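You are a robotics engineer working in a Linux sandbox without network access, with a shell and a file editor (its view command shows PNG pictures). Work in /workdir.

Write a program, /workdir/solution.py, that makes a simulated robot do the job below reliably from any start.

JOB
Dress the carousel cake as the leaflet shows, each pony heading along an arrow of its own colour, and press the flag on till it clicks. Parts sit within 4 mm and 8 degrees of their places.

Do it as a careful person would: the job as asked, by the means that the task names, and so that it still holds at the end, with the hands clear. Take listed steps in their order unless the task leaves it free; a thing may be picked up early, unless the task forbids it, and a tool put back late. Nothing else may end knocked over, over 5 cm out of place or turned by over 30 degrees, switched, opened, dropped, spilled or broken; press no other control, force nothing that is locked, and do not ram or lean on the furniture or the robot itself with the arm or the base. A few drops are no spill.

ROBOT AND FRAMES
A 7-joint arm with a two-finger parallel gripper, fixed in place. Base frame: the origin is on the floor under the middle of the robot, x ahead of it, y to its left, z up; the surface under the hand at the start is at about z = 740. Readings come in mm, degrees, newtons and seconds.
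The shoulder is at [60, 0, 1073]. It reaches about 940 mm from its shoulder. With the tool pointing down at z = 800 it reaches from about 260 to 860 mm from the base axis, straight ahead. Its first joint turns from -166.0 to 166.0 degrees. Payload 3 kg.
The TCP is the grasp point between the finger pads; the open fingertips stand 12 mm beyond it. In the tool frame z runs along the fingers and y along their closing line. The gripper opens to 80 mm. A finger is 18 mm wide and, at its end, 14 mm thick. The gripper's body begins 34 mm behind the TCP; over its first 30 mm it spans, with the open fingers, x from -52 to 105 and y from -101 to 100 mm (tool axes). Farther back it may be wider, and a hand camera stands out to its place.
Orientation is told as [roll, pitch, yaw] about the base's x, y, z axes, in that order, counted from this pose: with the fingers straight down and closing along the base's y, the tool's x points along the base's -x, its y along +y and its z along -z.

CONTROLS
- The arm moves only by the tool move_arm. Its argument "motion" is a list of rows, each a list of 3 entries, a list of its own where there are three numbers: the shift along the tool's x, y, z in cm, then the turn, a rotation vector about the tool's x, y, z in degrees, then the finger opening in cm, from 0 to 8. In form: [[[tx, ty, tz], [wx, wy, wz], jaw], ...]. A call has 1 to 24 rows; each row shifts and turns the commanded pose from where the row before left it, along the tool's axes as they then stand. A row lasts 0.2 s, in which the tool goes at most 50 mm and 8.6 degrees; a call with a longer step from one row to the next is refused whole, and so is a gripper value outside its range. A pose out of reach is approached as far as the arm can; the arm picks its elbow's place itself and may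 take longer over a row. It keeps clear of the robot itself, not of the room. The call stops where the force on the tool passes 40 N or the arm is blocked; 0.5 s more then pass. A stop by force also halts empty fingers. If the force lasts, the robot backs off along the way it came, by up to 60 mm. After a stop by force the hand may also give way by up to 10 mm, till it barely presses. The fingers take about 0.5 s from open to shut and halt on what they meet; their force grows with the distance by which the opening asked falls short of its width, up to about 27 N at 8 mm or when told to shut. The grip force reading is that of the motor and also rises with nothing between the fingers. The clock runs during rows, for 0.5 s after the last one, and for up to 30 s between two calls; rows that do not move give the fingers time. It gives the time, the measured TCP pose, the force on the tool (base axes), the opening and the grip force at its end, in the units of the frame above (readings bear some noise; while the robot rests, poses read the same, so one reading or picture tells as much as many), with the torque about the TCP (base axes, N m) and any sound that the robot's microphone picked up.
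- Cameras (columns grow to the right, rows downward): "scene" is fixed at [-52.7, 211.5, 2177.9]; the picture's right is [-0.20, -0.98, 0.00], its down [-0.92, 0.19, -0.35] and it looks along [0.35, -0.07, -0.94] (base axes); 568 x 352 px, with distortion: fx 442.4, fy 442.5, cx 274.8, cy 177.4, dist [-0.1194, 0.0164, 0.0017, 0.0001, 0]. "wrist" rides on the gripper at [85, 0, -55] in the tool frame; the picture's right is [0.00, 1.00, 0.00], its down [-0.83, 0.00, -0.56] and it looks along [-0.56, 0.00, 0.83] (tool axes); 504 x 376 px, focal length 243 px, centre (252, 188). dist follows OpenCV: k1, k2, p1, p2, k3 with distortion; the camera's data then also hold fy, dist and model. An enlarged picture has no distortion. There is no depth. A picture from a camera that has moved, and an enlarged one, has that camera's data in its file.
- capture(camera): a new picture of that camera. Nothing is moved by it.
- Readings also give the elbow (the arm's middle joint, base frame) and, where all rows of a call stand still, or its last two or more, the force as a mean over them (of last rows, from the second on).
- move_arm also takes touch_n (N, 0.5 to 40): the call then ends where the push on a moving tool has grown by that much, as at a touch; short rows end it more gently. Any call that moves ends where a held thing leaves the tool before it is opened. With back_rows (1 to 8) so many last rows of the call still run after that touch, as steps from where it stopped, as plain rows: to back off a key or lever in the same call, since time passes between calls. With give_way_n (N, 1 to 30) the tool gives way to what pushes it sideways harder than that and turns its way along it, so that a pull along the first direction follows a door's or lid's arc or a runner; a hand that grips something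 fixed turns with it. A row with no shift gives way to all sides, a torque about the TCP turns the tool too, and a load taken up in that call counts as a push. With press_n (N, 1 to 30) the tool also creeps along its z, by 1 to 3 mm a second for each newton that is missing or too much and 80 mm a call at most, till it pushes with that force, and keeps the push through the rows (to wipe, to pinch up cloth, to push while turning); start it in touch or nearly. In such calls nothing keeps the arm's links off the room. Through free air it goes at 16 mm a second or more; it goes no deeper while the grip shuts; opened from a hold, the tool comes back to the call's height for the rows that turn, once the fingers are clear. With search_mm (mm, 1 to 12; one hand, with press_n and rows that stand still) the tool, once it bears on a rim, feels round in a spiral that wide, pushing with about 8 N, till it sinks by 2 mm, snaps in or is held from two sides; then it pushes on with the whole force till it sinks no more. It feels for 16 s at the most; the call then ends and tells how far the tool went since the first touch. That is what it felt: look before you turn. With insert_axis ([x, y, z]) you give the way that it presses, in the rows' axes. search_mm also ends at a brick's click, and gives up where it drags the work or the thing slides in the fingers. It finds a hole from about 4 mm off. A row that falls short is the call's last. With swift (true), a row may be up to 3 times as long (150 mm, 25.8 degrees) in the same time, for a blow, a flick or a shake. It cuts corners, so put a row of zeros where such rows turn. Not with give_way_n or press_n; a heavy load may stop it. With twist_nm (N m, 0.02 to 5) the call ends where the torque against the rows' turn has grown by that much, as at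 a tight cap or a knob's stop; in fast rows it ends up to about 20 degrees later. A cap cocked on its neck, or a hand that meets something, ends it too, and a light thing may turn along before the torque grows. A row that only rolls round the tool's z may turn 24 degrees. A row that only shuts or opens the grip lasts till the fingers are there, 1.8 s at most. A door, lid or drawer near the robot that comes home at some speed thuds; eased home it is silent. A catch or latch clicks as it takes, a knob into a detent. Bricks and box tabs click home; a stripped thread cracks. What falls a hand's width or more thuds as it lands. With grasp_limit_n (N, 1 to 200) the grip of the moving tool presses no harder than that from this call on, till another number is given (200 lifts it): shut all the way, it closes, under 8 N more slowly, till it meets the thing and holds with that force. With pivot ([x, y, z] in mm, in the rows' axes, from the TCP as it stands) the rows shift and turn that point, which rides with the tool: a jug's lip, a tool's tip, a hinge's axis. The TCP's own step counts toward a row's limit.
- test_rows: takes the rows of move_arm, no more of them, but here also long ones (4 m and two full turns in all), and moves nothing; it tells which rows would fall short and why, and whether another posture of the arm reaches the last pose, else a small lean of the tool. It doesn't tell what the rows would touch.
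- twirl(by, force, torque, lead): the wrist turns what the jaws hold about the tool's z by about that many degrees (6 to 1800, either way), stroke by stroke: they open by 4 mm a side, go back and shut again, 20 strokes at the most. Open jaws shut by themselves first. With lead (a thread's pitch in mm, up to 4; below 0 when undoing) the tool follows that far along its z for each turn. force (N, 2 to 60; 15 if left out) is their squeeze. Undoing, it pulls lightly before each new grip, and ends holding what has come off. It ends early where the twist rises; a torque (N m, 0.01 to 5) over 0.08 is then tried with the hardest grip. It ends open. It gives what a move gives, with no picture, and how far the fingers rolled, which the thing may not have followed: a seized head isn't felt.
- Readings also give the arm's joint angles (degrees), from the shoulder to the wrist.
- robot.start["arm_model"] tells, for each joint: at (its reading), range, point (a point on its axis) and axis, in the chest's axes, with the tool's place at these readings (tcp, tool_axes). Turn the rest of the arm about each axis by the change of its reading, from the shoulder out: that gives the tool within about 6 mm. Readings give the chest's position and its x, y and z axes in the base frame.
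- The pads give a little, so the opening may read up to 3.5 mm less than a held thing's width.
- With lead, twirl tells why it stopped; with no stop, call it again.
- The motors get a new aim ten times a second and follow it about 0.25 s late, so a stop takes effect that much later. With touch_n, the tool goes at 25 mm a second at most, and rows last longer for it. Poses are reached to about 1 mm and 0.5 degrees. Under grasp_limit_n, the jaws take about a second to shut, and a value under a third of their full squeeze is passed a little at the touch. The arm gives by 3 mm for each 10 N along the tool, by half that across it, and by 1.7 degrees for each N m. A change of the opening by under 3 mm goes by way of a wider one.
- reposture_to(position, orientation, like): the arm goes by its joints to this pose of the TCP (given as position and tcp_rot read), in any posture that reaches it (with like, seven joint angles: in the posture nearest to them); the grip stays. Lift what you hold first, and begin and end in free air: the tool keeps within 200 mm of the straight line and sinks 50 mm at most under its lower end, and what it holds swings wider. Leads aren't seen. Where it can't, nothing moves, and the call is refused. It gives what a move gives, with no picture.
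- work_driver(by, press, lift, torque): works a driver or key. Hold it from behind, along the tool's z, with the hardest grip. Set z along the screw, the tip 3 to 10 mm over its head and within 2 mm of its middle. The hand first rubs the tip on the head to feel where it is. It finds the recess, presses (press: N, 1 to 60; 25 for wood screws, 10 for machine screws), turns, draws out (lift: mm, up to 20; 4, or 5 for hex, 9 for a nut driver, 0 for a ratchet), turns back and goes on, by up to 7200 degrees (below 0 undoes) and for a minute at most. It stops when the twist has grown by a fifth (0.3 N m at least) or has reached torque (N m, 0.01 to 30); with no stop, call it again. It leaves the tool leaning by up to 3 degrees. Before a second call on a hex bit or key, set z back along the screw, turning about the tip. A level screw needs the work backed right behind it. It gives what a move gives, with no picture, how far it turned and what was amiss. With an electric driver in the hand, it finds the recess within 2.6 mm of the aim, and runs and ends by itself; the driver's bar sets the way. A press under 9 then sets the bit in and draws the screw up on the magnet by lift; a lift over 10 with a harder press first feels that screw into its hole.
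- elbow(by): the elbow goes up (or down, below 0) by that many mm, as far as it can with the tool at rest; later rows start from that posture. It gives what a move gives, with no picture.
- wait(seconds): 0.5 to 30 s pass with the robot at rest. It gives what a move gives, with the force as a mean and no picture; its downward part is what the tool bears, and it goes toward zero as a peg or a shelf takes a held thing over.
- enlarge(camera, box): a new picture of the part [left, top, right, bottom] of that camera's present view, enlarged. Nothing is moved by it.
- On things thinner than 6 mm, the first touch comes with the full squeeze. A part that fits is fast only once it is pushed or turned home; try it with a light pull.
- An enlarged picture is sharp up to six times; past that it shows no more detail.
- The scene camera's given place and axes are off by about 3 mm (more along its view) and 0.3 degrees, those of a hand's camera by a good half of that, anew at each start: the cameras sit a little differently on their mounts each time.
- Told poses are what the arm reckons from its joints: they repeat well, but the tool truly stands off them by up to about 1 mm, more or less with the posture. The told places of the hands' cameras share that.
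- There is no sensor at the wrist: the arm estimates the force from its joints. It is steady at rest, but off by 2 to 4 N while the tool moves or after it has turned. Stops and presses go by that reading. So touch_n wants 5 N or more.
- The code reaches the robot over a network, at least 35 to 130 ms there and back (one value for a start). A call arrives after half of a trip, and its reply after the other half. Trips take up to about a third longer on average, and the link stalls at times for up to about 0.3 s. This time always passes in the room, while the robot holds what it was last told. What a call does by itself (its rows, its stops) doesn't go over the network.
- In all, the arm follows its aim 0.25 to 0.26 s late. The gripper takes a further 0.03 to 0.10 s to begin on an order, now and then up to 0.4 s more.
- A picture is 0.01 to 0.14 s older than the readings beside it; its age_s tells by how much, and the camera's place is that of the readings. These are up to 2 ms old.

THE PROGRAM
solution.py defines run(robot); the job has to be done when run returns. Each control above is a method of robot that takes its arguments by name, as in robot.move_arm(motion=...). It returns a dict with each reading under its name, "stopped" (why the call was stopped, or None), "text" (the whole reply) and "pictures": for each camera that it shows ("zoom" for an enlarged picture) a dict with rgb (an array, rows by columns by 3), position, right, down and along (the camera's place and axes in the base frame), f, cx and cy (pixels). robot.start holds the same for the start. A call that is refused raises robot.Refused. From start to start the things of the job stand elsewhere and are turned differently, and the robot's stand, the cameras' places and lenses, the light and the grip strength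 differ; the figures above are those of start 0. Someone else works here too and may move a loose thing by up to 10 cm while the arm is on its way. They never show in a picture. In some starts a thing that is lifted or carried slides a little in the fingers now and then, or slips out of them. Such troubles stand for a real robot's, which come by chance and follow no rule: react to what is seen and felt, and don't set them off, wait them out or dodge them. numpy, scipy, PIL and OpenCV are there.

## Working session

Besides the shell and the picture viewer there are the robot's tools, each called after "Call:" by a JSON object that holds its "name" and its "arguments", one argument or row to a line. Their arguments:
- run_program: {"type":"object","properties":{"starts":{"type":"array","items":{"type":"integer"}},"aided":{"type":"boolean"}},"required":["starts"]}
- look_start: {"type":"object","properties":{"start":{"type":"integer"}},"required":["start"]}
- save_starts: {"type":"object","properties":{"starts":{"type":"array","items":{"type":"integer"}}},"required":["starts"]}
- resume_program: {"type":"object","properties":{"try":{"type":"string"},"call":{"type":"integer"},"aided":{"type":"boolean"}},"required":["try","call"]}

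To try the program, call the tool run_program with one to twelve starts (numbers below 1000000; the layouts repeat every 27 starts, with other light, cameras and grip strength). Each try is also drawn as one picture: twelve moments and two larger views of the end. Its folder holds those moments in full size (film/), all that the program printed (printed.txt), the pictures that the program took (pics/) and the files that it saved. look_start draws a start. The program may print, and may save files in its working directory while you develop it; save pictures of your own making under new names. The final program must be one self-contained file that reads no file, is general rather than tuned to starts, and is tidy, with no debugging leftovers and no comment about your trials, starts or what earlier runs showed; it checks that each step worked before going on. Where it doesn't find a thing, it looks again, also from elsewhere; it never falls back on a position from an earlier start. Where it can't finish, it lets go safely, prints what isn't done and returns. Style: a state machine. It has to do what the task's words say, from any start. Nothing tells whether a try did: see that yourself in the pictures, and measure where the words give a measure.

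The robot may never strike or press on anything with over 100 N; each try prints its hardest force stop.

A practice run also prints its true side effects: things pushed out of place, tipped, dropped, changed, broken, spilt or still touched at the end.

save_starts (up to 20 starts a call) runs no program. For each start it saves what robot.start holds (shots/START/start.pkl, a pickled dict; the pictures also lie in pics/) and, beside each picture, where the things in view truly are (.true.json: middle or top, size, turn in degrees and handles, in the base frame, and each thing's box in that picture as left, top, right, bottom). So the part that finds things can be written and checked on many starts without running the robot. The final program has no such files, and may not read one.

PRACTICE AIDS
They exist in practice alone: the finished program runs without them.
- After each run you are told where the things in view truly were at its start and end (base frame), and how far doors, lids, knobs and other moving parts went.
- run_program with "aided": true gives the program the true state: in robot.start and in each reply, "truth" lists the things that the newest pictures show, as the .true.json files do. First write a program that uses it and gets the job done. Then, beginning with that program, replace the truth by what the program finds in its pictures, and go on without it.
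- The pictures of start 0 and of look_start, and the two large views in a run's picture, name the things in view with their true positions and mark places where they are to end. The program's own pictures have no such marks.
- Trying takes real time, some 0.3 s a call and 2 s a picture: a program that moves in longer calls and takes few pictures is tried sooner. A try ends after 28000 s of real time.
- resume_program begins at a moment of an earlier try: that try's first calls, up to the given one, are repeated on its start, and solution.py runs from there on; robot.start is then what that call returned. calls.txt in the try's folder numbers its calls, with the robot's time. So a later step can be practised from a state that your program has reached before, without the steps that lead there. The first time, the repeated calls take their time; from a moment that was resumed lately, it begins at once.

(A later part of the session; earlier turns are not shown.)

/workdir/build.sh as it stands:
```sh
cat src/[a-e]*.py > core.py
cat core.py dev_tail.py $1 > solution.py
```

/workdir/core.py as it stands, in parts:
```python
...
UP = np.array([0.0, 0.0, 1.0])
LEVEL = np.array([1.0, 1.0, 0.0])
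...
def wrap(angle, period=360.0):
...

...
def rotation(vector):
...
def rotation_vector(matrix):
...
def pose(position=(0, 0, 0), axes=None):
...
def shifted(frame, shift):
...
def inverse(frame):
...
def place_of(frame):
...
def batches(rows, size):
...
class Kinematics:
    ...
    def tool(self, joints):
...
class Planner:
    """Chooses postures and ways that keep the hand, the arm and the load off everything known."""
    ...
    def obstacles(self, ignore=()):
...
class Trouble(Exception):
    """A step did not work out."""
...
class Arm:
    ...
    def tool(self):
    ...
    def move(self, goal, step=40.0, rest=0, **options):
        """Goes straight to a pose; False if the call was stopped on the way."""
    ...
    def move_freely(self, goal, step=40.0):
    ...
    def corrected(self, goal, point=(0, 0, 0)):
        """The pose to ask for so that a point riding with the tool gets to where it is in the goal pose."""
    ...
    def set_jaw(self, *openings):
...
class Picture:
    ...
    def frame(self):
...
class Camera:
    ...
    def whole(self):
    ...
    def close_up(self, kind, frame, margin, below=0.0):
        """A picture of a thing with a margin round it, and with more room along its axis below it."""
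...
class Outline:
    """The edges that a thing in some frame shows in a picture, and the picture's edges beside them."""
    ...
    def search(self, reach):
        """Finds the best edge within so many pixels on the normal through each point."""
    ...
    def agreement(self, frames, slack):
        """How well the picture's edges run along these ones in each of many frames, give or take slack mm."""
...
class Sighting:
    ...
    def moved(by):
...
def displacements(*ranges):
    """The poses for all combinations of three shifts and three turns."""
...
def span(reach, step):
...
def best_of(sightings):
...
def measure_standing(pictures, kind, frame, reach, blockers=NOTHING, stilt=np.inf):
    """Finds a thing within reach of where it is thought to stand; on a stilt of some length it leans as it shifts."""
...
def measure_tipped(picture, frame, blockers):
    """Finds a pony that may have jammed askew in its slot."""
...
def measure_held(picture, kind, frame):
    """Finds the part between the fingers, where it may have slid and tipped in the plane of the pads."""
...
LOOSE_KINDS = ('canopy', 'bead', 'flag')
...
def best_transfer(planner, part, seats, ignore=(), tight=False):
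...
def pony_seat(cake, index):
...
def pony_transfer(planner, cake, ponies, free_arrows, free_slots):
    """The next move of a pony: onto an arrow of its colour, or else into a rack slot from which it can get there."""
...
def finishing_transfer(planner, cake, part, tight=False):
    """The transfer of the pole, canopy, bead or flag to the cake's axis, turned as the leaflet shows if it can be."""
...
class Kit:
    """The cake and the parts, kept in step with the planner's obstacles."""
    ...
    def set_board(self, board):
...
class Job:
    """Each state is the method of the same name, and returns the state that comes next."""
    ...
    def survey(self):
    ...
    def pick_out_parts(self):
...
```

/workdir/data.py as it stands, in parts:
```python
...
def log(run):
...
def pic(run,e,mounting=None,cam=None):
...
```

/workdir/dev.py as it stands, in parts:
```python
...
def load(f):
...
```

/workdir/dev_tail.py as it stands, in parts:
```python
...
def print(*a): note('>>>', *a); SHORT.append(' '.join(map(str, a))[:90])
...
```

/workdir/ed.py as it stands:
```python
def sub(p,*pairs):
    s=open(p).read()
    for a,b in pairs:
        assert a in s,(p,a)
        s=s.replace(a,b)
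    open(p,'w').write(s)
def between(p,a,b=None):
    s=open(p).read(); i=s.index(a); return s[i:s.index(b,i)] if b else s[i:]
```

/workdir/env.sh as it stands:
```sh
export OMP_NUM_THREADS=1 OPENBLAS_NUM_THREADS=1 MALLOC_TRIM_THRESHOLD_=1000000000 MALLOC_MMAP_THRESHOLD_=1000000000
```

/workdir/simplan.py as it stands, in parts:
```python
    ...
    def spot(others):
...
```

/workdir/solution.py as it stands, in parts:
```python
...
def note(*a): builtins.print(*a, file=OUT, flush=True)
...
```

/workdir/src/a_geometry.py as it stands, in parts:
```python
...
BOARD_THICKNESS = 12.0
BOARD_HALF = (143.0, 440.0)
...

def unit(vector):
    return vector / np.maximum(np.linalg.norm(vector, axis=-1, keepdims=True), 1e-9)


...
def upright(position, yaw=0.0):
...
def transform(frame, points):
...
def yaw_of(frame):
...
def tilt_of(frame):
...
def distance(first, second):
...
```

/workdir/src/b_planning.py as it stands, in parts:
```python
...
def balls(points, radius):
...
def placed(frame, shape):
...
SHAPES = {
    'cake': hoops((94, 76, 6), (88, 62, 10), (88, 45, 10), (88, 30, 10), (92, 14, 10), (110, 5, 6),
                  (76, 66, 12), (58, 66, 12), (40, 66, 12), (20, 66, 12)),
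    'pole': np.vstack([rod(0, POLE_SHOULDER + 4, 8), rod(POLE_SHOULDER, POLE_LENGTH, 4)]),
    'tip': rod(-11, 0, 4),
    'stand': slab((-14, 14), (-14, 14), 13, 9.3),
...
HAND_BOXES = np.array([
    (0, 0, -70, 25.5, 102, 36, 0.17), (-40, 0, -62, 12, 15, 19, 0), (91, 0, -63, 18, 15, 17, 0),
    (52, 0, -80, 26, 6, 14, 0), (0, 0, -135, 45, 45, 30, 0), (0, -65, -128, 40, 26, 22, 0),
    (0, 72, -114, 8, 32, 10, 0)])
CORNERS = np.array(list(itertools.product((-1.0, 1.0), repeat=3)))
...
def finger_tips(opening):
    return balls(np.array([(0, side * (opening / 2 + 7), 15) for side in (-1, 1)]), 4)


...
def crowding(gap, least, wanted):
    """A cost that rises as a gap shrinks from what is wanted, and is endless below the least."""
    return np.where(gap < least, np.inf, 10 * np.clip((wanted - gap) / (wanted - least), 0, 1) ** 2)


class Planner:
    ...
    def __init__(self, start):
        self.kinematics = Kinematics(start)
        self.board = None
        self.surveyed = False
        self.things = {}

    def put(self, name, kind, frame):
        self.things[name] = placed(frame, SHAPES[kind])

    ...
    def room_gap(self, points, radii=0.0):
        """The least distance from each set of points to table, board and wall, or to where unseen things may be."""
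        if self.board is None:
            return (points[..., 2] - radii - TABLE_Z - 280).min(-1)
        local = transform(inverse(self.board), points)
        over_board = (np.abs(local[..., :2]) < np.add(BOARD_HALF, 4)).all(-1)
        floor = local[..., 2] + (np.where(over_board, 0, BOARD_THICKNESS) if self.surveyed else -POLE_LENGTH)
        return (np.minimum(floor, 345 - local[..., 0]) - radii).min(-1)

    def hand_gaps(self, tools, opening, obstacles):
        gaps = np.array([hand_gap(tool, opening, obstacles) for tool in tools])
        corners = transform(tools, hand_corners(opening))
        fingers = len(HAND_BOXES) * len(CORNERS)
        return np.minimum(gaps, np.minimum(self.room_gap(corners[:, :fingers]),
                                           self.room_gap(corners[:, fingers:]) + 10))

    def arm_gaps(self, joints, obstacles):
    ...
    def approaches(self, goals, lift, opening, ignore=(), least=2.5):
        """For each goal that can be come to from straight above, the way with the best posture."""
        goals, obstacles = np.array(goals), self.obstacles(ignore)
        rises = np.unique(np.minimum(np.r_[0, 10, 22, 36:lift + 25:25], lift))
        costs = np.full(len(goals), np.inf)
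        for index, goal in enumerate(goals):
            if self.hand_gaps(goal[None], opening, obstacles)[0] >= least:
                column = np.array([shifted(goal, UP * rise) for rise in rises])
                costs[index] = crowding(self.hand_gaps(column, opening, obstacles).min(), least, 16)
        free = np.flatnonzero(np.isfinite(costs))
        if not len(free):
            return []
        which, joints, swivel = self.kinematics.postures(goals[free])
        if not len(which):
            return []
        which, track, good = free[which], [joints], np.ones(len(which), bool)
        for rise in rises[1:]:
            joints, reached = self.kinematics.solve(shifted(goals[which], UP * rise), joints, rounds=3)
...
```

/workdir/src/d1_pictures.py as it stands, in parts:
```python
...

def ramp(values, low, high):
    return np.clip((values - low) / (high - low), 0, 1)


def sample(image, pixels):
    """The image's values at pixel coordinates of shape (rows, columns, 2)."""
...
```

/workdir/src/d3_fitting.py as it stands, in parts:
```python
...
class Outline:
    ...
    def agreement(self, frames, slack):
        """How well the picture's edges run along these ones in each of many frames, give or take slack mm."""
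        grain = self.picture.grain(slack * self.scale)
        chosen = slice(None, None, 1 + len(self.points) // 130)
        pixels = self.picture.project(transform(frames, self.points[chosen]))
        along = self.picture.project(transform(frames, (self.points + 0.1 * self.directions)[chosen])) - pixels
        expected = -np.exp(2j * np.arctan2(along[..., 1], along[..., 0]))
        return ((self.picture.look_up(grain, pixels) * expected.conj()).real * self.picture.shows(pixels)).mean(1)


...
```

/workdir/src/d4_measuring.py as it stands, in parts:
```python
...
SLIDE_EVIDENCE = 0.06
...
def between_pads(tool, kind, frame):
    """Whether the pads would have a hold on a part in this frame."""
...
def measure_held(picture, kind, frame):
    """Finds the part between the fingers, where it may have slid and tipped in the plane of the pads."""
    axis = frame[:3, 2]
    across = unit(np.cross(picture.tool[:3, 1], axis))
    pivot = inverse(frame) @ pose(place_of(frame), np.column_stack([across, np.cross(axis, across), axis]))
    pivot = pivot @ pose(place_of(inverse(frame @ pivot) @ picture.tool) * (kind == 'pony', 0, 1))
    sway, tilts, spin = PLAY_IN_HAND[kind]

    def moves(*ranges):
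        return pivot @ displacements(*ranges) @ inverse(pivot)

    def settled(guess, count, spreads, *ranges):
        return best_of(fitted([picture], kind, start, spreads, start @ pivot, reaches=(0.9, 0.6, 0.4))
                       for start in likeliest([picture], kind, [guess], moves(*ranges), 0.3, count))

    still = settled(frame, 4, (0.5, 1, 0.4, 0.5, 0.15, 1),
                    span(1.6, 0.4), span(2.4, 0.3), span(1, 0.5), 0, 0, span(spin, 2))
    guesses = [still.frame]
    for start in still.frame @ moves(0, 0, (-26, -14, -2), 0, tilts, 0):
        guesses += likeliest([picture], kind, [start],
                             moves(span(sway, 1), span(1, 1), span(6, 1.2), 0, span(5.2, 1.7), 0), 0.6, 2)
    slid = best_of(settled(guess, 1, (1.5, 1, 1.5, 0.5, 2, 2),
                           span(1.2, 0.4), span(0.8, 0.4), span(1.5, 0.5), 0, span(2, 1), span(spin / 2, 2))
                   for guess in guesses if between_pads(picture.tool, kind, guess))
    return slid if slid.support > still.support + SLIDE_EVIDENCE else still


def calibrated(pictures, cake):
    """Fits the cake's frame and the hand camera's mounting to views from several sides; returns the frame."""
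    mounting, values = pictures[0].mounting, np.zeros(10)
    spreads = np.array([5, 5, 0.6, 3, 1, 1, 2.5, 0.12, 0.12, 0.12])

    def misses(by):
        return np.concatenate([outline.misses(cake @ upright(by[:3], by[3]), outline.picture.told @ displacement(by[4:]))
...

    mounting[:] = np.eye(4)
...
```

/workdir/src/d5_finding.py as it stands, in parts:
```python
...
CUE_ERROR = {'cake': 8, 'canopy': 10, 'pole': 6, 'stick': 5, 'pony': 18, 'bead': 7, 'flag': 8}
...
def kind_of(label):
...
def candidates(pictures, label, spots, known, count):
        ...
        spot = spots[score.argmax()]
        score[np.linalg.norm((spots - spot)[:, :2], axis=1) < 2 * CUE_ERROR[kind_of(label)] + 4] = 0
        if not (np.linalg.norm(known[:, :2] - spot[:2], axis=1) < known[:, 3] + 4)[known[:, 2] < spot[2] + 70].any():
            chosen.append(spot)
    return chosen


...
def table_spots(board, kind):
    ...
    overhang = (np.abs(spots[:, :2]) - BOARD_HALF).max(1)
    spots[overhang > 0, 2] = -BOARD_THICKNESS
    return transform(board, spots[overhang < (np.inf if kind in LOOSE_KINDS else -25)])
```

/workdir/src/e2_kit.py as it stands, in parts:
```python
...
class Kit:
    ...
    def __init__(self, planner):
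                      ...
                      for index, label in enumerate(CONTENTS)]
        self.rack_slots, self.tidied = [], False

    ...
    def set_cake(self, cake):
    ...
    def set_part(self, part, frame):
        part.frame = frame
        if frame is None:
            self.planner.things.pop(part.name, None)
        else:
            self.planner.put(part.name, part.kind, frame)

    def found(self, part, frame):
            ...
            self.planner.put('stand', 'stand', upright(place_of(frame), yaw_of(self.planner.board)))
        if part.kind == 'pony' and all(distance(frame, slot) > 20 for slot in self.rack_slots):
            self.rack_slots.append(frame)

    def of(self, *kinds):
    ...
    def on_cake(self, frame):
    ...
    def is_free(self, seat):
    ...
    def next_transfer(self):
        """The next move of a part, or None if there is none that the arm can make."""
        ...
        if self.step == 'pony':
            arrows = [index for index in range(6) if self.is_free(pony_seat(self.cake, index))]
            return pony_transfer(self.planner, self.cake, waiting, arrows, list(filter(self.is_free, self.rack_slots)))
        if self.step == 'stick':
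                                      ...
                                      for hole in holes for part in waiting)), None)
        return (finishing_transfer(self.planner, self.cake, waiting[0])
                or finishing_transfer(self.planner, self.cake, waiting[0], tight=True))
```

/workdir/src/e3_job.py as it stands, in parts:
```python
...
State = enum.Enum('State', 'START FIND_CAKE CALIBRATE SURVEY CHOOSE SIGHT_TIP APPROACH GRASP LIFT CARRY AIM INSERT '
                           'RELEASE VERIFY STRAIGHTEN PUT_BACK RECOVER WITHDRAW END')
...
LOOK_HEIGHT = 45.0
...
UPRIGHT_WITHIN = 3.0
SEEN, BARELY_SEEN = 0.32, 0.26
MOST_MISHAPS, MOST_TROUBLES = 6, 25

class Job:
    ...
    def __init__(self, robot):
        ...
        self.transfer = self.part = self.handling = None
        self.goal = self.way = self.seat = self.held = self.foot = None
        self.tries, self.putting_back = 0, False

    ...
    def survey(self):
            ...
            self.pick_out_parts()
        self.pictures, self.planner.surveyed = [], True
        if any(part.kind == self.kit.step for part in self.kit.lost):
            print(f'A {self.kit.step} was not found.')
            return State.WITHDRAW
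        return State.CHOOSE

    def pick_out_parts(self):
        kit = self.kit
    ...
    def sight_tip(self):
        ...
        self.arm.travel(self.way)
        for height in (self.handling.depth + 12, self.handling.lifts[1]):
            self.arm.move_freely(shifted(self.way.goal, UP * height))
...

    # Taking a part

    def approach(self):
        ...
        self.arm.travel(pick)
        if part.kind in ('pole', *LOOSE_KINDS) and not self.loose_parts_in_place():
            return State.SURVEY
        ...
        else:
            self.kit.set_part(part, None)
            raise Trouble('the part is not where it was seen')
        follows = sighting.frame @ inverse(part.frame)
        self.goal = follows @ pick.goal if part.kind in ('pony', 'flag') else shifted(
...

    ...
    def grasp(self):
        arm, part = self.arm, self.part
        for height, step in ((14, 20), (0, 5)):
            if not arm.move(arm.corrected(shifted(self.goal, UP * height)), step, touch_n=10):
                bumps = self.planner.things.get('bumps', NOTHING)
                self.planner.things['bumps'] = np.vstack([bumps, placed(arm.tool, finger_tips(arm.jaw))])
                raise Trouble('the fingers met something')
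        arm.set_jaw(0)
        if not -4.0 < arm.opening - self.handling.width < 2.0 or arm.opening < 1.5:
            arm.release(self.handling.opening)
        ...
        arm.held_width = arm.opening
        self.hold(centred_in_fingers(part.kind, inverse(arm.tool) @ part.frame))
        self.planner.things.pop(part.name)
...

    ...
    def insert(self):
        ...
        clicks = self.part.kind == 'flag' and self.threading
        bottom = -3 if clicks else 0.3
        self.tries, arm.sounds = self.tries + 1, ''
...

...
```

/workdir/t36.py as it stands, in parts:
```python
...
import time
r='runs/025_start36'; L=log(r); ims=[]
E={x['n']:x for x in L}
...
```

```bash
cd /workdir && . ./env.sh && cat > th2.py <<'E'
from vis import *
import time,sys
cases=[('025_start57',140,4,1),('025_start57',93,15,21),('025_start36',228,13,-9),('025_start35',554,19,0)]
for r,n,up,t in cases:
    r='runs/'+r; L=log(r); e=[x for x in L if x['n']==n][0]
    P=pic(r,e); f=P.tool@e['extra']['held']; s=measure_held(P,'pony',f)
    g=pose(place_of(P.tool)); wrong=shifted(g@pose(axes=rotation(P.tool[:3,1]*t))@inverse(g)@s.frame,UP*up)
    w=measure_held(P,'pony',wrong); d=inverse(s.frame)@w.frame
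    print(r,n,round(s.support,2),round(w.support,2),np.round(place_of(d),1),np.round(rotation_vector(d[:3,:3]),1),'tcp',np.round(place_of(inverse(s.frame)@P.tool),1))
    O=Outline(P,'pony',s.frame); print('  points',len(O.points),'scale',O.scale,[np.round(O.agreement(np.array([s.frame,w.frame]),k),3) for k in (.3,.45,.6,1)])
    gg=inverse(s.frame)@P.tool; gg=pose(place_of(gg))
    for name,m in (('x',displacements(span(1.5,.5),0,0,0,0,0)),('y',displacements(0,span(1.5,.5),0,0,0,0)),('z',displacements(0,0,span(1.5,.5),0,0,0)),('t',displacements(0,0,0,0,span(3,1),0))):
        print('   ',name,np.round(O.agreement(s.frame@gg@m@inverse(gg),.6),3))
E
python th2.py
```

```text
runs/025_start57 140 0.64 0.5 [ 5.7  0.1 -1.8] [ 0.1 -7.   0.1] tcp [-17.    0.1  43.1]
  points 313 scale 5.946173001248838 [array([0.277, 0.19 ]), array([0.273, 0.2  ]), array([0.249, 0.203]), array([0.195, 0.167])]
    x [0.153 0.184 0.223 0.249 0.227 0.19  0.159]
    y [0.084 0.144 0.21  0.249 0.232 0.169 0.106]
    z [0.229 0.243 0.249 0.249 0.235 0.22  0.203]
    t [0.229 0.236 0.242 0.249 0.241 0.229 0.225]
runs/025_start57 93 0.61 0.62 [ 0.3 -0.1  0.3] [-0.1 -0.2 -0.1] tcp [-17.   -0.4  42.7]
  points 313 scale 5.954703966245108 [array([0.288, 0.288]), array([0.286, 0.285]), array([0.264, 0.262]), array([0.208, 0.206])]
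    x [0.16  0.195 0.238 0.264 0.24  0.196 0.16 ]
    y [0.117 0.173 0.233 0.264 0.235 0.17  0.106]
    z [0.237 0.255 0.262 0.264 0.253 0.24  0.218]
    t [0.244 0.253 0.263 0.264 0.253 0.237 0.231]
runs/025_start36 228 0.66 0.48 [ 6.   0.2 -1.3] [ 0.2 -7.2  0.1] tcp [-17.1   0.6  43.2]
  points 309 scale 5.670745817263637 [array([0.285, 0.189]), array([0.29 , 0.211]), array([0.283, 0.214]), array([0.206, 0.169])]
    x [0.155 0.191 0.246 0.283 0.247 0.199 0.173]
    y [0.085 0.153 0.23  0.283 0.25  0.176 0.107]
    z [0.252 0.272 0.285 0.283 0.271 0.251 0.221]
    t [0.263 0.265 0.275 0.283 0.272 0.257 0.249]
runs/025_start35 554 0.49 0.51 [-1.1  0.1 -0.8] [ 0.1  0.2 -0. ] tcp [13.5  0.4 46.4]
  points 334 scale 5.194614005500478 [array([0.219, 0.223]), array([0.22 , 0.226]), array([0.209, 0.216]), array([0.162, 0.167])]
    x [0.146 0.172 0.194 0.209 0.204 0.184 0.163]
    y [0.051 0.124 0.185 0.209 0.164 0.097 0.033]
    z [0.171 0.188 0.206 0.209 0.191 0.155 0.134]
    t [0.185 0.202 0.213 0.209 0.195 0.176 0.162]
```

```bash
cd /workdir && . ./env.sh && cat > th2.py <<'E'
from vis import *
import core
cases=[('025_start57',140,4,1),('025_start36',228,13,-9)]
for r,n,up,t in cases:
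    r='runs/'+r; L=log(r); e=[x for x in L if x['n']==n][0]
    P=pic(r,e); f=P.tool@e['extra']['held']; s=measure_held(P,'pony',f)
    g=pose(place_of(P.tool)); wrong=shifted(g@pose(axes=rotation(P.tool[:3,1]*t))@inverse(g)@s.frame,UP*up)
    old=core.fitted; out=[]
    def spy(p,k,start,*a,**kw):
        x=old(p,k,start,*a,**kw); d=inverse(s.frame)@start; d2=inverse(s.frame)@x.frame
        out.append((round(x.support,2),np.round(place_of(d),1).tolist(),np.round(rotation_vector(d[:3,:3]),1).tolist(),np.round(place_of(d2),1).tolist())); return x
    core.fitted=spy; w=measure_held(P,'pony',wrong); core.fitted=old
    print(r,n,len(out)); [print('  still',o) for o in out[:4]]; [print('  ',o) for o in sorted(out[4:],key=lambda o:np.linalg.norm(o[1]))[:6]]
E
python th2.py
```

```text
runs/025_start57 140 33
  still (np.float64(0.31), [1.1, 0.3, 4.8], [0.0, -1.0, 0.0], [0.9, 0.2, 4.9])
  still (np.float64(0.22), [1.2, -1.2, 3.3], [0.0, -1.0, 0.0], [1.4, -0.8, 3.1])
  still (np.float64(0.31), [-0.8, 0.0, 3.3], [0.0, -1.0, 0.0], [-1.1, 0.2, 3.1])
  still (np.float64(0.25), [1.5, -1.8, 5.3], [0.0, -1.0, 0.0], [1.4, -1.2, 5.4])
   (np.float64(0.4), [-2.0, 0.2, 1.5], [0.1, 1.0, -0.3], [-1.7, 0.1, 1.2])
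   (np.float64(0.48), [3.4, 0.2, 1.7], [0.1, -3.9, -0.3], [3.0, 0.1, 1.5])
   (np.float64(0.39), [3.0, 0.2, -4.6], [0.1, -4.7, -0.3], [4.2, 0.2, -3.3])
   (np.float64(0.5), [4.5, 0.2, -3.6], [0.2, -6.1, -0.3], [5.7, 0.1, -1.8])
   (np.float64(0.32), [5.4, -0.4, 3.5], [0.3, -30.3, -0.3], [5.9, -0.5, 4.1])
   (np.float64(0.5), [6.1, 0.2, -2.7], [0.2, -7.6, -0.3], [5.8, 0.1, -1.7])
runs/025_start36 228 42
  still (np.float64(0.27), [-5.5, -0.2, 9.6], [-0.0, 9.0, -0.1], [-5.8, -0.4, 9.4])
  still (np.float64(0.28), [-6.8, -0.8, 11.8], [-0.0, 9.0, -0.1], [-7.0, -0.6, 11.8])
  still (np.float64(0.23), [-8.3, -0.8, 10.1], [-0.0, 9.0, -0.1], [-8.2, -0.9, 10.2])
  still (np.float64(0.23), [-8.5, 0.7, 11.6], [-0.0, 9.0, -0.1], [-8.4, 0.5, 11.5])
   (np.float64(0.47), [4.3, 0.0, 2.3], [0.2, -4.9, 0.7], [3.3, 0.1, 1.5])
   (np.float64(0.47), [4.6, 0.2, -3.6], [0.2, -6.1, 0.7], [5.9, 0.2, -2.1])
   (np.float64(0.48), [6.0, 0.0, -1.6], [0.2, -7.1, 0.7], [6.0, 0.2, -1.3])
   (np.float64(0.47), [4.7, 0.2, -4.3], [0.2, -6.4, 0.7], [5.7, 0.2, -2.4])
   (np.float64(0.48), [6.2, 0.0, -2.3], [0.2, -7.6, 0.7], [6.0, 0.2, -1.8])
   (np.float64(0.41), [5.2, 0.0, 5.9], [0.2, -3.4, 0.8], [4.7, -0.2, 5.2])
```

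```bash
cd /workdir && . ./env.sh && python - <<'E'
from ed import *
sub('src/d3_fitting.py',("        chosen = slice(None, None, 1 + len(self.points) // 130)\n","        chosen = np.arange(len(self.points)) * 0.618 % 1 * len(self.points) < 120\n"))
E
sh build.sh; python th2.py | grep -v still; cat > th3.py <<'E'
from vis import *
r='runs/025_start57'; L=log(r); e=[x for x in L if x['n']==140][0]
P=pic(r,e); f=P.tool@e['extra']['held']; s=measure_held(P,'pony',f)
g=pose((-17,0,43))
for dz,t in ((0,0),(3,-1),(3,3),(-3,-4),(5,5)):
    start=s.frame@g@pose((1,0.2,dz),rotation([0,t,0]))@inverse(g)
    O=Outline(P,'pony',start); m=g@displacements(span(9,1),span(1,1),span(6,1.2),0,span(5.2,1.7),0)@inverse(g)
    a=np.concatenate([O.agreement(b,.6) for b in batches(start@m,200)]); i=np.argsort(-a)[:4]
    print(dz,t,len(O.points),'true',O.agreement(s.frame[None],.6).round(3),[(a[j].round(3),np.round(place_of(inverse(s.frame)@start@m[j]),1).tolist()) for j in i])
E
python th3.py
```

```text
runs/025_start57 140 31
   (np.float64(0.65), [0.3, 0.1, -0.1], [-0.0, -0.4, 0.0], [-0.1, 0.1, 0.1])
   (np.float64(0.65), [1.1, 0.1, 0.9], [-0.0, -1.1, 0.0], [-0.1, 0.1, 0.1])
   (np.float64(0.48), [-3.7, 0.1, -1.8], [-0.0, 4.5, 0.0], [-3.4, -0.0, -1.6])
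   (np.float64(0.5), [5.7, 0.1, -1.5], [0.0, -7.0, 0.0], [5.7, 0.0, -1.2])
   (np.float64(0.39), [4.9, 0.1, -5.2], [0.0, -5.7, 0.0], [4.4, 0.3, -6.8])
   (np.float64(0.47), [-5.4, 0.1, -5.4], [-0.0, 3.8, 0.0], [-4.9, 0.2, -5.1])
runs/025_start36 228 43
   (np.float64(0.66), [0.2, 0.3, -0.4], [0.1, -0.3, -0.3], [0.0, 0.1, -0.1])
   (np.float64(0.32), [2.5, -0.5, -0.7], [0.0, -25.4, -0.3], [3.0, -0.3, 0.2])
   (np.float64(0.46), [4.3, 0.2, 3.5], [0.1, -4.7, -0.3], [3.3, 0.0, 1.9])
   (np.float64(0.44), [4.6, 0.2, 3.4], [0.1, -4.9, -0.3], [4.3, 0.1, 3.1])
   (np.float64(0.48), [6.1, 0.2, -2.6], [0.1, -7.6, -0.3], [6.0, 0.1, -1.8])
   (np.float64(0.27), [7.0, -0.6, -0.5], [0.0, -21.0, -0.3], [7.8, -0.4, -0.1])
0 0 309 true [0.258] [(np.float64(0.266), [-2.3, 0.2, -2.9]), (np.float64(0.261), [-6.9, 0.2, -7.3]), (np.float64(0.26), [-4.9, 0.2, -4.9]), (np.float64(0.26), [-5.6, 0.2, -6.9])]
3 -1 292 true [0.265] [(np.float64(0.267), [-0.5, 0.2, -0.8]), (np.float64(0.266), [-2.7, 0.2, -2.5]), (np.float64(0.266), [-4.0, 0.2, -4.1]), (np.float64(0.265), [-1.8, 0.2, -1.3])]
3 3 300 true [0.264] [(np.float64(0.262), [0.1, 0.2, -0.4]), (np.float64(0.258), [-1.2, 0.2, -0.9]), (np.float64(0.256), [0.0, 0.2, -1.6]), (np.float64(0.254), [-2.3, 0.2, -3.3])]
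-3 -4 288 true [0.254] [(np.float64(0.251), [-1.0, 0.2, -1.0]), (np.float64(0.25), [0.3, 0.2, -0.5]), (np.float64(0.245), [-1.9, 0.2, -2.3]), (np.float64(0.236), [1.1, 0.2, 2.0])]
5 5 287 true [0.264] [(np.float64(0.26), [-0.4, 0.2, -0.9]), (np.float64(0.252), [-1.7, 0.2, -1.3]), (np.float64(0.238), [-1.6, 0.2, -0.2]), (np.float64(0.236), [0.8, 0.2, 1.4])]
```

```bash
cd /workdir && . ./env.sh && python - <<'E'
from ed import *
old=between('src/d4_measuring.py',"    slid = best_of(settled(guess, 1,","def calibrated(")
new='''    fine = (span(1.2, 0.4), span(0.8, 0.4), span(1.5, 0.5), 0, span(2, 1), span(spin / 2, 2))

    def best_held(frames):
        return best_of(settled(guess, 1, (1.5, 1, 1.5, 0.5, 2, 2), *fine)
                       for guess in frames if between_pads(picture.tool, kind, guess))

    slid = best_held(guesses)
    sight = unit(placed(slid.frame, SHAPES[kind])[:, :3].mean(0) - picture.eye)
    slid = best_of([slid, best_held(shifted(slid.frame, sight * depth) for depth in (-8, -4, 4, 8))])
    return slid if slid.support > still.support + SLIDE_EVIDENCE else still


'''
sub('src/d4_measuring.py',(old,new))

# planner: fingers may come close to the floor, but not go into it; bumps cost
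sub('src/b_planning.py',
("""        fingers = len(HAND_BOXES) * len(CORNERS)
        return np.minimum(gaps, np.minimum(self.room_gap(corners[:, :fingers]),
                                           self.room_gap(corners[:, fingers:]) + 10))
""","""        body, fingers = map(self.room_gap, np.split(corners, [len(HAND_BOXES) * len(CORNERS)], 1))
        return np.minimum.reduce([gaps, body, np.where(fingers < -1.5, fingers, fingers + 10)])

    def note_bump(self, tool, opening):
        self.bumps = np.vstack([self.bumps, transform(tool, finger_tips(opening))])

    def bump_cost(self, tool, opening):
        \"\"\"What it costs to bring the fingers near places where they have met something unforeseen.\"\"\"
        apart = np.linalg.norm(transform(tool, finger_tips(opening))[:, None] - self.bumps, axis=2)
        return 20 * ramp(apart, 30, 0).sum()
"""),
("""    return balls(np.array([(0, side * (opening / 2 + 7), 15) for side in (-1, 1)]), 4)""",
 """    return np.array([(0, side * (opening / 2 + 7), 12) for side in (-1, 1)])"""),
("        self.things = {}\n\n    def put(","        self.things = {}\n        self.bumps = np.zeros((0, 3))\n\n    def put("),
("np.add(BOARD_HALF, 4)","np.add(BOARD_HALF, 3)"),
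("""                costs[index] = crowding(self.hand_gaps(column, opening, obstacles).min(), least, 16)
""","""                costs[index] = (crowding(self.hand_gaps(column, opening, obstacles).min(), least, 16)
                                + self.bump_cost(goal, opening))
"""),
("10 * np.clip((wanted - gap) / (wanted - least), 0, 1) ** 2","10 * ramp(gap, wanted, least) ** 2"))
r='''def ramp(values, low, high):
    return np.clip((values - low) / (high - low), 0, 1)


'''
sub('src/d1_pictures.py',(r,''))
sub('src/a_geometry.py',("def unit(vector):",r.replace("high):\n","high):\n    \"\"\"0 at low and 1 at high, level beyond them.\"\"\"\n")+"def unit(vector):"))

sub('src/d5_finding.py',
("""        score[np.linalg.norm((spots - spot)[:, :2], axis=1) < 2 * CUE_ERROR[kind_of(label)] + 4] = 0
""","""        near = np.linalg.norm((spots - spot)[:, :2], axis=1) < 2 * CUE_ERROR[kind_of(label)] + 4
        score[near & (np.abs(spots[:, 2] - spot[2]) < BOARD_THICKNESS / 2)] = 0
"""),
("spots[overhang > 0, 2]","spots[overhang > 5, 2]"))

sub('src/e2_kit.py',
("self.rack_slots, self.tidied = [], False","self.rack_slots, self.searched, self.tidied = [], False, False"),
("""        if frame is None:
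            self.planner.things.pop(part.name, None)
""","""        if frame is None:
            self.planner.things.pop(part.name, None)
            self.searched = False
"""),
("""        if part.kind == 'pony' and all(distance(frame, slot) > 20 for slot in self.rack_slots):
            self.rack_slots.append(frame)
""","""        self.note_slot(part)

    def note_slot(self, part):
        \"\"\"Takes the place of a pony that stands upright in a rack as the best measure of its slot.\"\"\"
        if part.kind == 'pony' and tilt_of(part.frame) < TIPPED and not self.on_cake(part.frame):
            self.rack_slots = [slot for slot in self.rack_slots if distance(part.frame, slot) > 20] + [part.frame]

    def slot_under(self, frame):
        \"\"\"The upright frame of a part that may be standing askew in a rack.\"\"\"
        slot = next((slot for slot in self.rack_slots if distance(frame, slot) < 20), frame)
        return upright(place_of(slot), yaw_of(frame))
"""),
("""        return (finishing_transfer(self.planner, self.cake, waiting[0])
""","""        return (finishing_transfer(self.planner, self.cake, waiting[0], tight=waiting[0].mishaps > 1)
"""))
E
sed -n 1,20p src/e2_kit.py >/dev/null; grep -n "bumps" src/*.py simplan.py why.py
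```

```text
src/b_planning.py:225:        self.bumps = np.zeros((0, 3))
src/b_planning.py:256:        self.bumps = np.vstack([self.bumps, transform(tool, finger_tips(opening))])
src/b_planning.py:260:        apart = np.linalg.norm(transform(tool, finger_tips(opening))[:, None] - self.bumps, axis=2)
src/e3_job.py:130:        if self.transfer is None and self.planner.things.pop('bumps', None) is not None:
src/e3_job.py:205:                bumps = self.planner.things.get('bumps', NOTHING)
src/e3_job.py:206:                self.planner.things['bumps'] = np.vstack([bumps, placed(arm.tool, finger_tips(arm.jaw))])
```

```bash
cd /workdir && . ./env.sh && python - <<'E'
from ed import *
sub('src/e2_kit.py',
(between('src/e2_kit.py','    def slot_under(','    def of('),''),
('''        """Takes the place of a pony that stands upright in a rack as the best measure of its slot."""
        if part.kind == 'pony' and tilt_of(part.frame) < TIPPED and not self.on_cake(part.frame):
''','''        """Takes the place of a pony in a rack as the best measure of its slot."""
        if part.kind == 'pony' and not self.on_cake(part.frame):
'''),
('''            arrows = [index for index in range(6) if self.is_free(pony_seat(self.cake, index))]
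            return pony_transfer(''','''            seats = [pony_seat(self.cake, index) for index in range(6)]
            for askew, seat in itertools.product(waiting, seats):
                if distance(askew.frame, seat) < 12:
                    return best_transfer(self.planner, askew, [(seat, 0.0)])
            arrows = [index for index, seat in enumerate(seats) if self.is_free(seat)]
            return pony_transfer('''))
J='src/e3_job.py'
sub(J,
("SEEN, BARELY_SEEN = 0.32, 0.26\n","ASKEW = 6.0\nCLEARLY_SEEN, SEEN, BARELY_SEEN = 0.5, 0.32, 0.26\n"),
("self.goal = self.way = self.seat = self.held = self.foot = None","self.goal = self.way = self.seat = self.standing = self.held = self.foot = None"),
("self.pictures, self.planner.surveyed = [], True\n","self.pictures, self.planner.surveyed, self.kit.searched = [], True, True\n"),
("""        if any(part.kind == self.kit.step for part in self.kit.lost):
            return State.SURVEY
        self.transfer = self.kit.next_transfer()
        if self.transfer is None and self.planner.things.pop('bumps', None) is not None:
            return State.CHOOSE
""","""        if any(part.kind == self.kit.step or not self.kit.searched for part in self.kit.lost):
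            return State.SURVEY
        self.transfer = self.kit.next_transfer()
"""),
(between(J,"        for height in (self.handling.depth + 12, self.handling.lifts[1]):","    # Taking a part"),
"""        sightings = []
        for height in (self.handling.depth + 12, self.handling.lifts[1]):
            if best_of(sightings).support < 0.65:
                self.arm.move_freely(shifted(self.way.goal, UP * height))
                sightings.append(measure_standing([self.camera.close_up('tip', tip, 18)], 'tip', tip, 11))
        sighting = best_of(sightings)
        if sighting.support < CLEARLY_SEEN:
            self.cake_known = False
            raise Trouble('the top of the pole is not over the cake')
        if self.part.kind == 'canopy':
            self.kit.set_cake(shifted(self.kit.cake, place_of(sighting.frame - tip) * LEVEL))
        self.seat = upright((*place_of(sighting.frame)[:2], self.seat[2, 3]), yaw_of(self.seat))
        return State.APPROACH

"""),
(between(J,"        if part.kind in ('pole', *LOOSE_KINDS) and not","        arm.set_jaw(0)\n        if not -4.0"),
'''        if part.kind in ('pole', *LOOSE_KINDS):
            self.check_loose_parts()
        for height in (LOOK_HEIGHT, 2 * LOOK_HEIGHT):
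            self.arm.move_freely(shifted(pick.goal, UP * min(height, pick.lift)))
            sighting = self.look_at(part)
            if sighting.support > SEEN:
                break
        else:
            self.lose(part)
            raise Trouble('the part is not where it was seen')
        self.standing, followed = sighting.frame, sighting.frame @ inverse(part.frame) @ pick.goal
        if tilt_of(sighting.frame) < ASKEW:
            self.kit.set_part(part, sighting.frame)
            self.kit.note_slot(part)
        goals = [followed] * (part.kind in ('pony', 'flag')) + [shifted(pick.goal, place_of(followed - pick.goal))]
        roomy = self.planner.hand_gaps(np.array(goals), self.arm.jaw, self.planner.obstacles([part.name])) > 0.5
        if not roomy.any():
            self.planner.note_bump(pick.goal, self.arm.jaw)
            raise Trouble('there is no room for the fingers')
        self.goal = goals[roomy.argmax()]
        return State.GRASP

    def look_at(self, part, reach=5, stilt=np.inf):
        picture, blockers = self.camera.close_up(part.kind, part.frame, reach + 8), self.kit.blockers(but=part)
        sighting = measure_standing([picture], part.kind, part.frame, reach, blockers, stilt)
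        if part.kind == 'pony' and sighting.support < CLEARLY_SEEN:
            tipped = measure_tipped(picture, part.frame, blockers)
            if tipped.support > max(CLEARLY_SEEN, sighting.support + 2 * SLIDE_EVIDENCE):
                return tipped
        return sighting

    def lose(self, part):
        """Forgets where a part is, and keeps the present view for the search."""
        self.kit.set_part(part, None)
        self.pictures = [self.camera.whole()]

    def check_loose_parts(self):
        """Makes sure that the loose parts in view have not been moved."""
        picture = self.camera.whole()
        for part in self.kit.of(*LOOSE_KINDS):
            blockers = np.vstack([self.kit.blockers(but=part), self.planner.things['cake']])
            if (part.frame is not None and not part.seated and part.mishaps < 3
                    and Outline(picture, part.kind, part.frame, blockers).share > 0.7
                    and measure_standing([picture], part.kind, part.frame, 5, blockers).support < SEEN
                    and self.look_at(part).support < SEEN):
                self.part = part
                self.lose(part)
                raise Trouble('the part has been moved')

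    def come_down(self):
        """Lowers the open fingers round the part, feeling for anything in their way."""
        for height, step in ((14, 20), (0, 5)):
            if not self.arm.move(self.arm.corrected(shifted(self.goal, UP * height)), step, touch_n=10):
                self.planner.note_bump(self.goal, self.arm.jaw)
                raise Trouble('the fingers met something')

    def grasp(self):
        arm, part = self.arm, self.part
        self.come_down()
'''),
("inverse(arm.tool) @ part.frame))","inverse(arm.tool) @ self.standing))"),
("bottom = -3 if clicks else 0.3","bottom = -3 if clicks or self.putting_back else 0.3"),
("""            self.kit.set_part(part, None)
            raise Trouble('the part does not stand where it was set down')
""","""            self.lose(part)
            raise Trouble('the part does not stand where it was set down')
        if part.kind == 'pony' and tilt_of(sighting.frame) > ASKEW:
            raise Trouble('the part stands askew in its slot')
"""),
("""        for height, step in ((14, 20), (0, 5)):
            if not arm.move(arm.corrected(shifted(self.goal, UP * height)), step, touch_n=10):
                raise Trouble('the fingers met something')
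        arm.set_jaw(0)
        self.seat""","""        self.come_down()
        arm.set_jaw(0)
        self.seat"""))
E
sh build.sh; cat simplan.py; (timeout 500 python th.py 1 025_start36 025_start57 > h1.txt 2>&1 &) ; timeout 500 python simplan.py q 025_start58 025_start35 025_start79 2>&1 | tail -20; wait; cat h1.txt
```

```text
from core import *
import pickle,json,glob,sys,time
START=pickle.load(open('shots/0/start.pkl','rb'))
def layout(s):
    T=[t for f in ('scene',) for t in json.load(open(f'shots/{s}/pics/000_{f}.true.json'))['things']]
    c=[t for t in T if t['name']=='iced cake'][0]; cake=upright((*c['centre'][:2],752),c['yaw']+90)
    T0=json.load(open('shots/0/pics/000_scene.true.json'))['things']; c0=upright((415,125,752),0); P=[]
    for t in T0:
        lab=[l for l in ('pink pony','blue pony','yellow pony','stick','pole') if l in t['name']]
        if lab: P.append((lab[0],cake@inverse(c0)@upright((*t['centre'][:2],752),t['yaw'])))
    return cake,P
def build(cake,board,P):
    pl=Planner(START); kit=Kit(pl); kit.set_board(board); kit.set_cake(cake); pl.surveyed=True
    for lab,f in P: kit.found([p for p in kit.lost if p.label==lab][0],f)
    return kit
def from_survey(r):
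    S=pickle.load(open(r+'/survey.pkl','rb'))
    return build(S['cake'],S['board'],[(n.rstrip('0123456789 '),f) for n,f in S['parts'].items()])
def random_kit(seed):
    g=np.random.default_rng(seed); cake,P=layout(seed%27)
    can=np.array([g.uniform(-56,44),g.uniform(-410,-310),0]); 
    def spot(others):
        while True:
            p=np.array([g.uniform(-147,130),g.uniform(-280,-100),0.])
            if g.random()<.15: p=np.array([g.uniform(160,175),g.uniform(-25,95),-12.])
            if np.hypot(*p[:2])>148 and np.linalg.norm(p-can)>110 and np.abs(p[:2]-(87,-182)).max()>38 and all(np.hypot(p[0]-x,p[1]+182)>19 for x in (-9,-89)) and all(np.linalg.norm(p-o)>44 for o in others): return p
    b=spot([]); f=spot([b])
    P+=[('canopy',cake@upright(can,g.uniform(0,360))),('bead',cake@upright(b)),('flag',cake@upright(f,g.uniform(0,360)))]
    return build(cake,cake@pose((-3.7,-1,0)),P)
def describe(kit): return ' '.join(f"{p.name}{np.round(place_of(inverse(kit.cake)@p.frame))[:2].astype(int)}"+(f'/{yaw_of(inverse(kit.cake)@p.frame):.0f}' if p.kind=='flag' else '') for p in kit.of('bead','flag'))
def simulate(kit,quick=True):
    pl=kit.planner; K=pl.kinematics; out=[describe(kit),'|']; ok=True
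    q=pl.approaches([tool_pose(place_of(kit.cake)+UP*400,yaw_of(kit.cake))],0,80)[0].hover
    for n in range(40):
        if kit.step is None: break
        if quick and kit.tidied and kit.step in ('pony','stick'):
            for i,p in enumerate(kit.of(kit.step)): kit.set_part(p,(pony_seat if p.kind=='pony' else stick_seat)(kit.cake,i)); p.seated=True
            continue
        if quick and kit.step=='pony':
            t=kit.parking()
            if t is None: kit.tidied=True; continue
        else: t=kit.next_transfer()
        if t is None: out.append(f'NONE {kit.step}'); ok=False; break
        p=t.part; h=HANDLING[p.kind]; r0=True
        if p.kind in LOOSE_KINDS and kit.on_cake(t.seat): r0=pl.route(q,t.place.hover,h.opening,None); q=t.place.hover
        r1=pl.route(q,t.pick.hover,h.opening,None); del pl.things[p.name]
        r2=pl.route(t.pick.hover,t.place.hover,h.width,placed(inverse(t.pick.goal)@p.frame,SHAPES[p.kind]))
        q=t.place.hover; kit.set_part(p,t.seat); p.seated=kit.on_cake(t.seat); p.moves+=1
        if p.kind=='pole': kit.tidied=False
        good=bool(r0 and r1 and r2); ok&=good
        if p.kind not in ('stick','pony') or not p.seated or not good or t.cost>20: out.append(f"{'' if p.seated else 'park-'}{p.kind}:{t.cost:.0f}"+('' if good else f'!ROUTE{int(bool(r0))}{int(bool(r1))}{int(bool(r2))}'))
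    return ok,' '.join(out)
if __name__=='__main__':
    quick=sys.argv[1]=='q'
    for a in sys.argv[2:]:
        t=time.time(); kit=random_kit(int(a)) if a.isdigit() else from_survey('runs/'+a)
        ok,s=simulate(kit,quick); print('ok  ' if ok else 'FAIL',a,s,f'{time.time()-t:.0f}s',flush=True)
ok   025_start58 bead[174  57] flag[151  -4]/12 | park-bead:9 pole:0 canopy:1 bead:3 flag:12 10s
FAIL 025_start35 bead[-144 -209] flag[  30 -199]/40 | pole:0 canopy:1 NONE bead 5s
ok   025_start79 bead[  -1 -152] flag[ -45 -166]/168 | park-flag:20 park-flag:7 pole:1 canopy:2 bead:13 flag:6 18s
```

```bash
cd /workdir && . ./env.sh && cat h1.txt; cat > tf.py <<'E'
from vis import *
import sys,time
START=pickle.load(open('shots/0/start.pkl','rb'))
for r in sys.argv[1:]:
    r='runs/'+r; L=log(r); S=pickle.load(open(r+'/survey.pkl','rb')); t=time.time()
    n0=[e['n'] for e in L if 'CHOOSE' in e['tag']][0]; M=[e for e in L if e['n']==n0][0]['extra']['mounting']
    E=[e for e in L if e['cam'] and e['n']<n0 and ('SURVEY' in e['tag'] or 'CALIB' in e['tag'] and e['call']=='capture')]
    job=Job.__new__(Job); job.planner=Planner(START); job.kit=Kit(job.planner); job.kit.set_cake(S['cake']); job.kit.set_board(S['cake'])
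    job.pictures=[pic(r,e,M) for e in E]; job.pick_out_parts(); out=[]
    for p in job.kit.parts:
        if p.frame is None: out.append('LOST '+p.name); continue
        old=min((f for n,f in S['parts'].items() if n.startswith(p.label) and f is not None),key=lambda f:distance(f,p.frame))
        if distance(old,p.frame)>1 or (p.kind in('pony','flag') and abs(wrap(yaw_of(old)-yaw_of(p.frame)))>3): out.append(f'{p.name} {np.round(place_of(p.frame-old),1)} {wrap(yaw_of(old)-yaw_of(p.frame)):.0f}')
    print(r,len(E),out,f'{time.time()-t:.0f}s',flush=True)
E
(timeout 550 python tf.py 025_start35 025_start58 025_start34 025_start36 025_start38 025_start39 > f1.txt 2>&1 &); timeout 550 python tf.py 025_start40 025_start41 025_start57 025_start72 025_start73 025_start79 > f2.txt 2>&1; sleep 10; cat f1.txt f2.txt h1.txt
```

```text
runs/025_start35 13 ['bead [ 1.4  0.2 11.7] 0'] 119s
runs/025_start58 13 [] 121s
runs/025_start34 13 [] 95s
runs/025_start36 13 [] 74s
runs/025_start38 13 [] 73s
runs/025_start40 13 [] 112s
runs/025_start41 13 [] 133s
runs/025_start57 13 [] 92s
runs/025_start72 13 [] 69s
runs/025_start73 13 [] 70s
  real start36 91 pony 0.61 [  1.2  -0.2 -12.5] 5.3
  real start36 114 pony 0.63 [6.5 0.1 4.2] 20.7
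runs/025_start36 10 tests 0 bad [ 4.7 14.4]
  real start57 116 pony 0.64 [-2.2  0.1 -0.8] 2.9
  real start57 280 stick 0.6 [  0.7   0.1 -27.9] 0.9
runs/025_start57 9 tests 0 bad [ 4.4 14.2]
```

```bash
cd /workdir && . ./env.sh
cat > hk1.py <<'E'

import re
DONE = set()
def once(key):
    if key in DONE: return False
    DONE.add(key); print('INJECT', key); return True
def slip(job, h):
    arm = job.arm
    arm.move(shifted(arm.aim, UP * h), 5); arm.set_jaw(job.handling.opening); arm.move(shifted(arm.aim, UP * 50), 20); arm.set_jaw(0)
def nudge(job, label, by):
    p = [q for q in job.kit.parts if q.label == label][0]
    job.kit.set_part(p, shifted(p.frame, job.planner.board[:3, :3] @ np.array(by, float)))
def seated(job, kind): return sum(p.seated for p in job.kit.of(kind))
SC = {}
def HOOK(job, name):
    if 's' not in SC:
        m = re.findall(r'start(\d+)', os.getcwd()); note('cwd', os.getcwd())
        SC['s'] = {123: 1, 124: 2, 125: 3, 130: 4, 131: 5, 132: 6, 134: 7, 113: 8, 114: 9}.get(int(m[-1]), 0) if m else int(abs(job.arm.robot.start['position'][0]) * 10) % 9 + 1
        print('scenario', SC['s'])
    s, kit, p = SC['s'], job.kit, job.part
    if s == 1 and name == 'verify' and p.kind == 'stick' and seated(job, 'stick') == 6 and once('bead+flag'):
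        nudge(job, 'bead', (30, -50, 0)); nudge(job, 'flag', (-35, -45, 0))
    if s == 2 and name == 'verify' and p.kind == 'stick' and seated(job, 'stick') == 6 and once('canopy'): nudge(job, 'canopy', (-50, 50, 0))
    if s == 3 and name == 'verify' and p.kind == 'pony' and seated(job, 'pony') == 2 and once('cake2'): kit.set_cake(kit.cake @ upright((12, -10, 0), 8))
    if s == 4 and name == 'verify' and p.kind == 'stick' and seated(job, 'stick') == 6 and once('cake6'): kit.set_cake(kit.cake @ upright((15, 20, 0), 5))
    if s == 5 and name == 'grasp' and p.kind in ('pole', 'pony', 'stick') and once('slip ' + p.kind): slip(job, 6)
    if s == 6 and name == 'grasp' and p.kind in LOOSE_KINDS and once('slip ' + p.kind): slip(job, 6)
    if s == 9 and name == 'grasp' and p.kind in LOOSE_KINDS and once('slip ' + p.kind): slip(job, 15)
    if s in (7, 8) and name == 'aim' and p.kind == 'pony' and kit.on_cake(job.seat) and once('askew %d' % min(seated(job, 'pony'), 1)):
        g = pose((0, 0, 7)); side = 1 if (job.held[:3, 0] @ [1, 0, 0]) > 0 else -1
        askew = shifted(job.seat @ g @ pose(axes=rotation([0, 15 * side * (1 if s == 7 else 1), 0])) @ inverse(g), UP * 6)
        job.goal = askew @ inverse(job.held)
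E
sh build.sh hk1.py; python -c "import solution"; ls -d runs/025_start58; grep -c . solution.py
```

```text
runs/025_start58
1822
```

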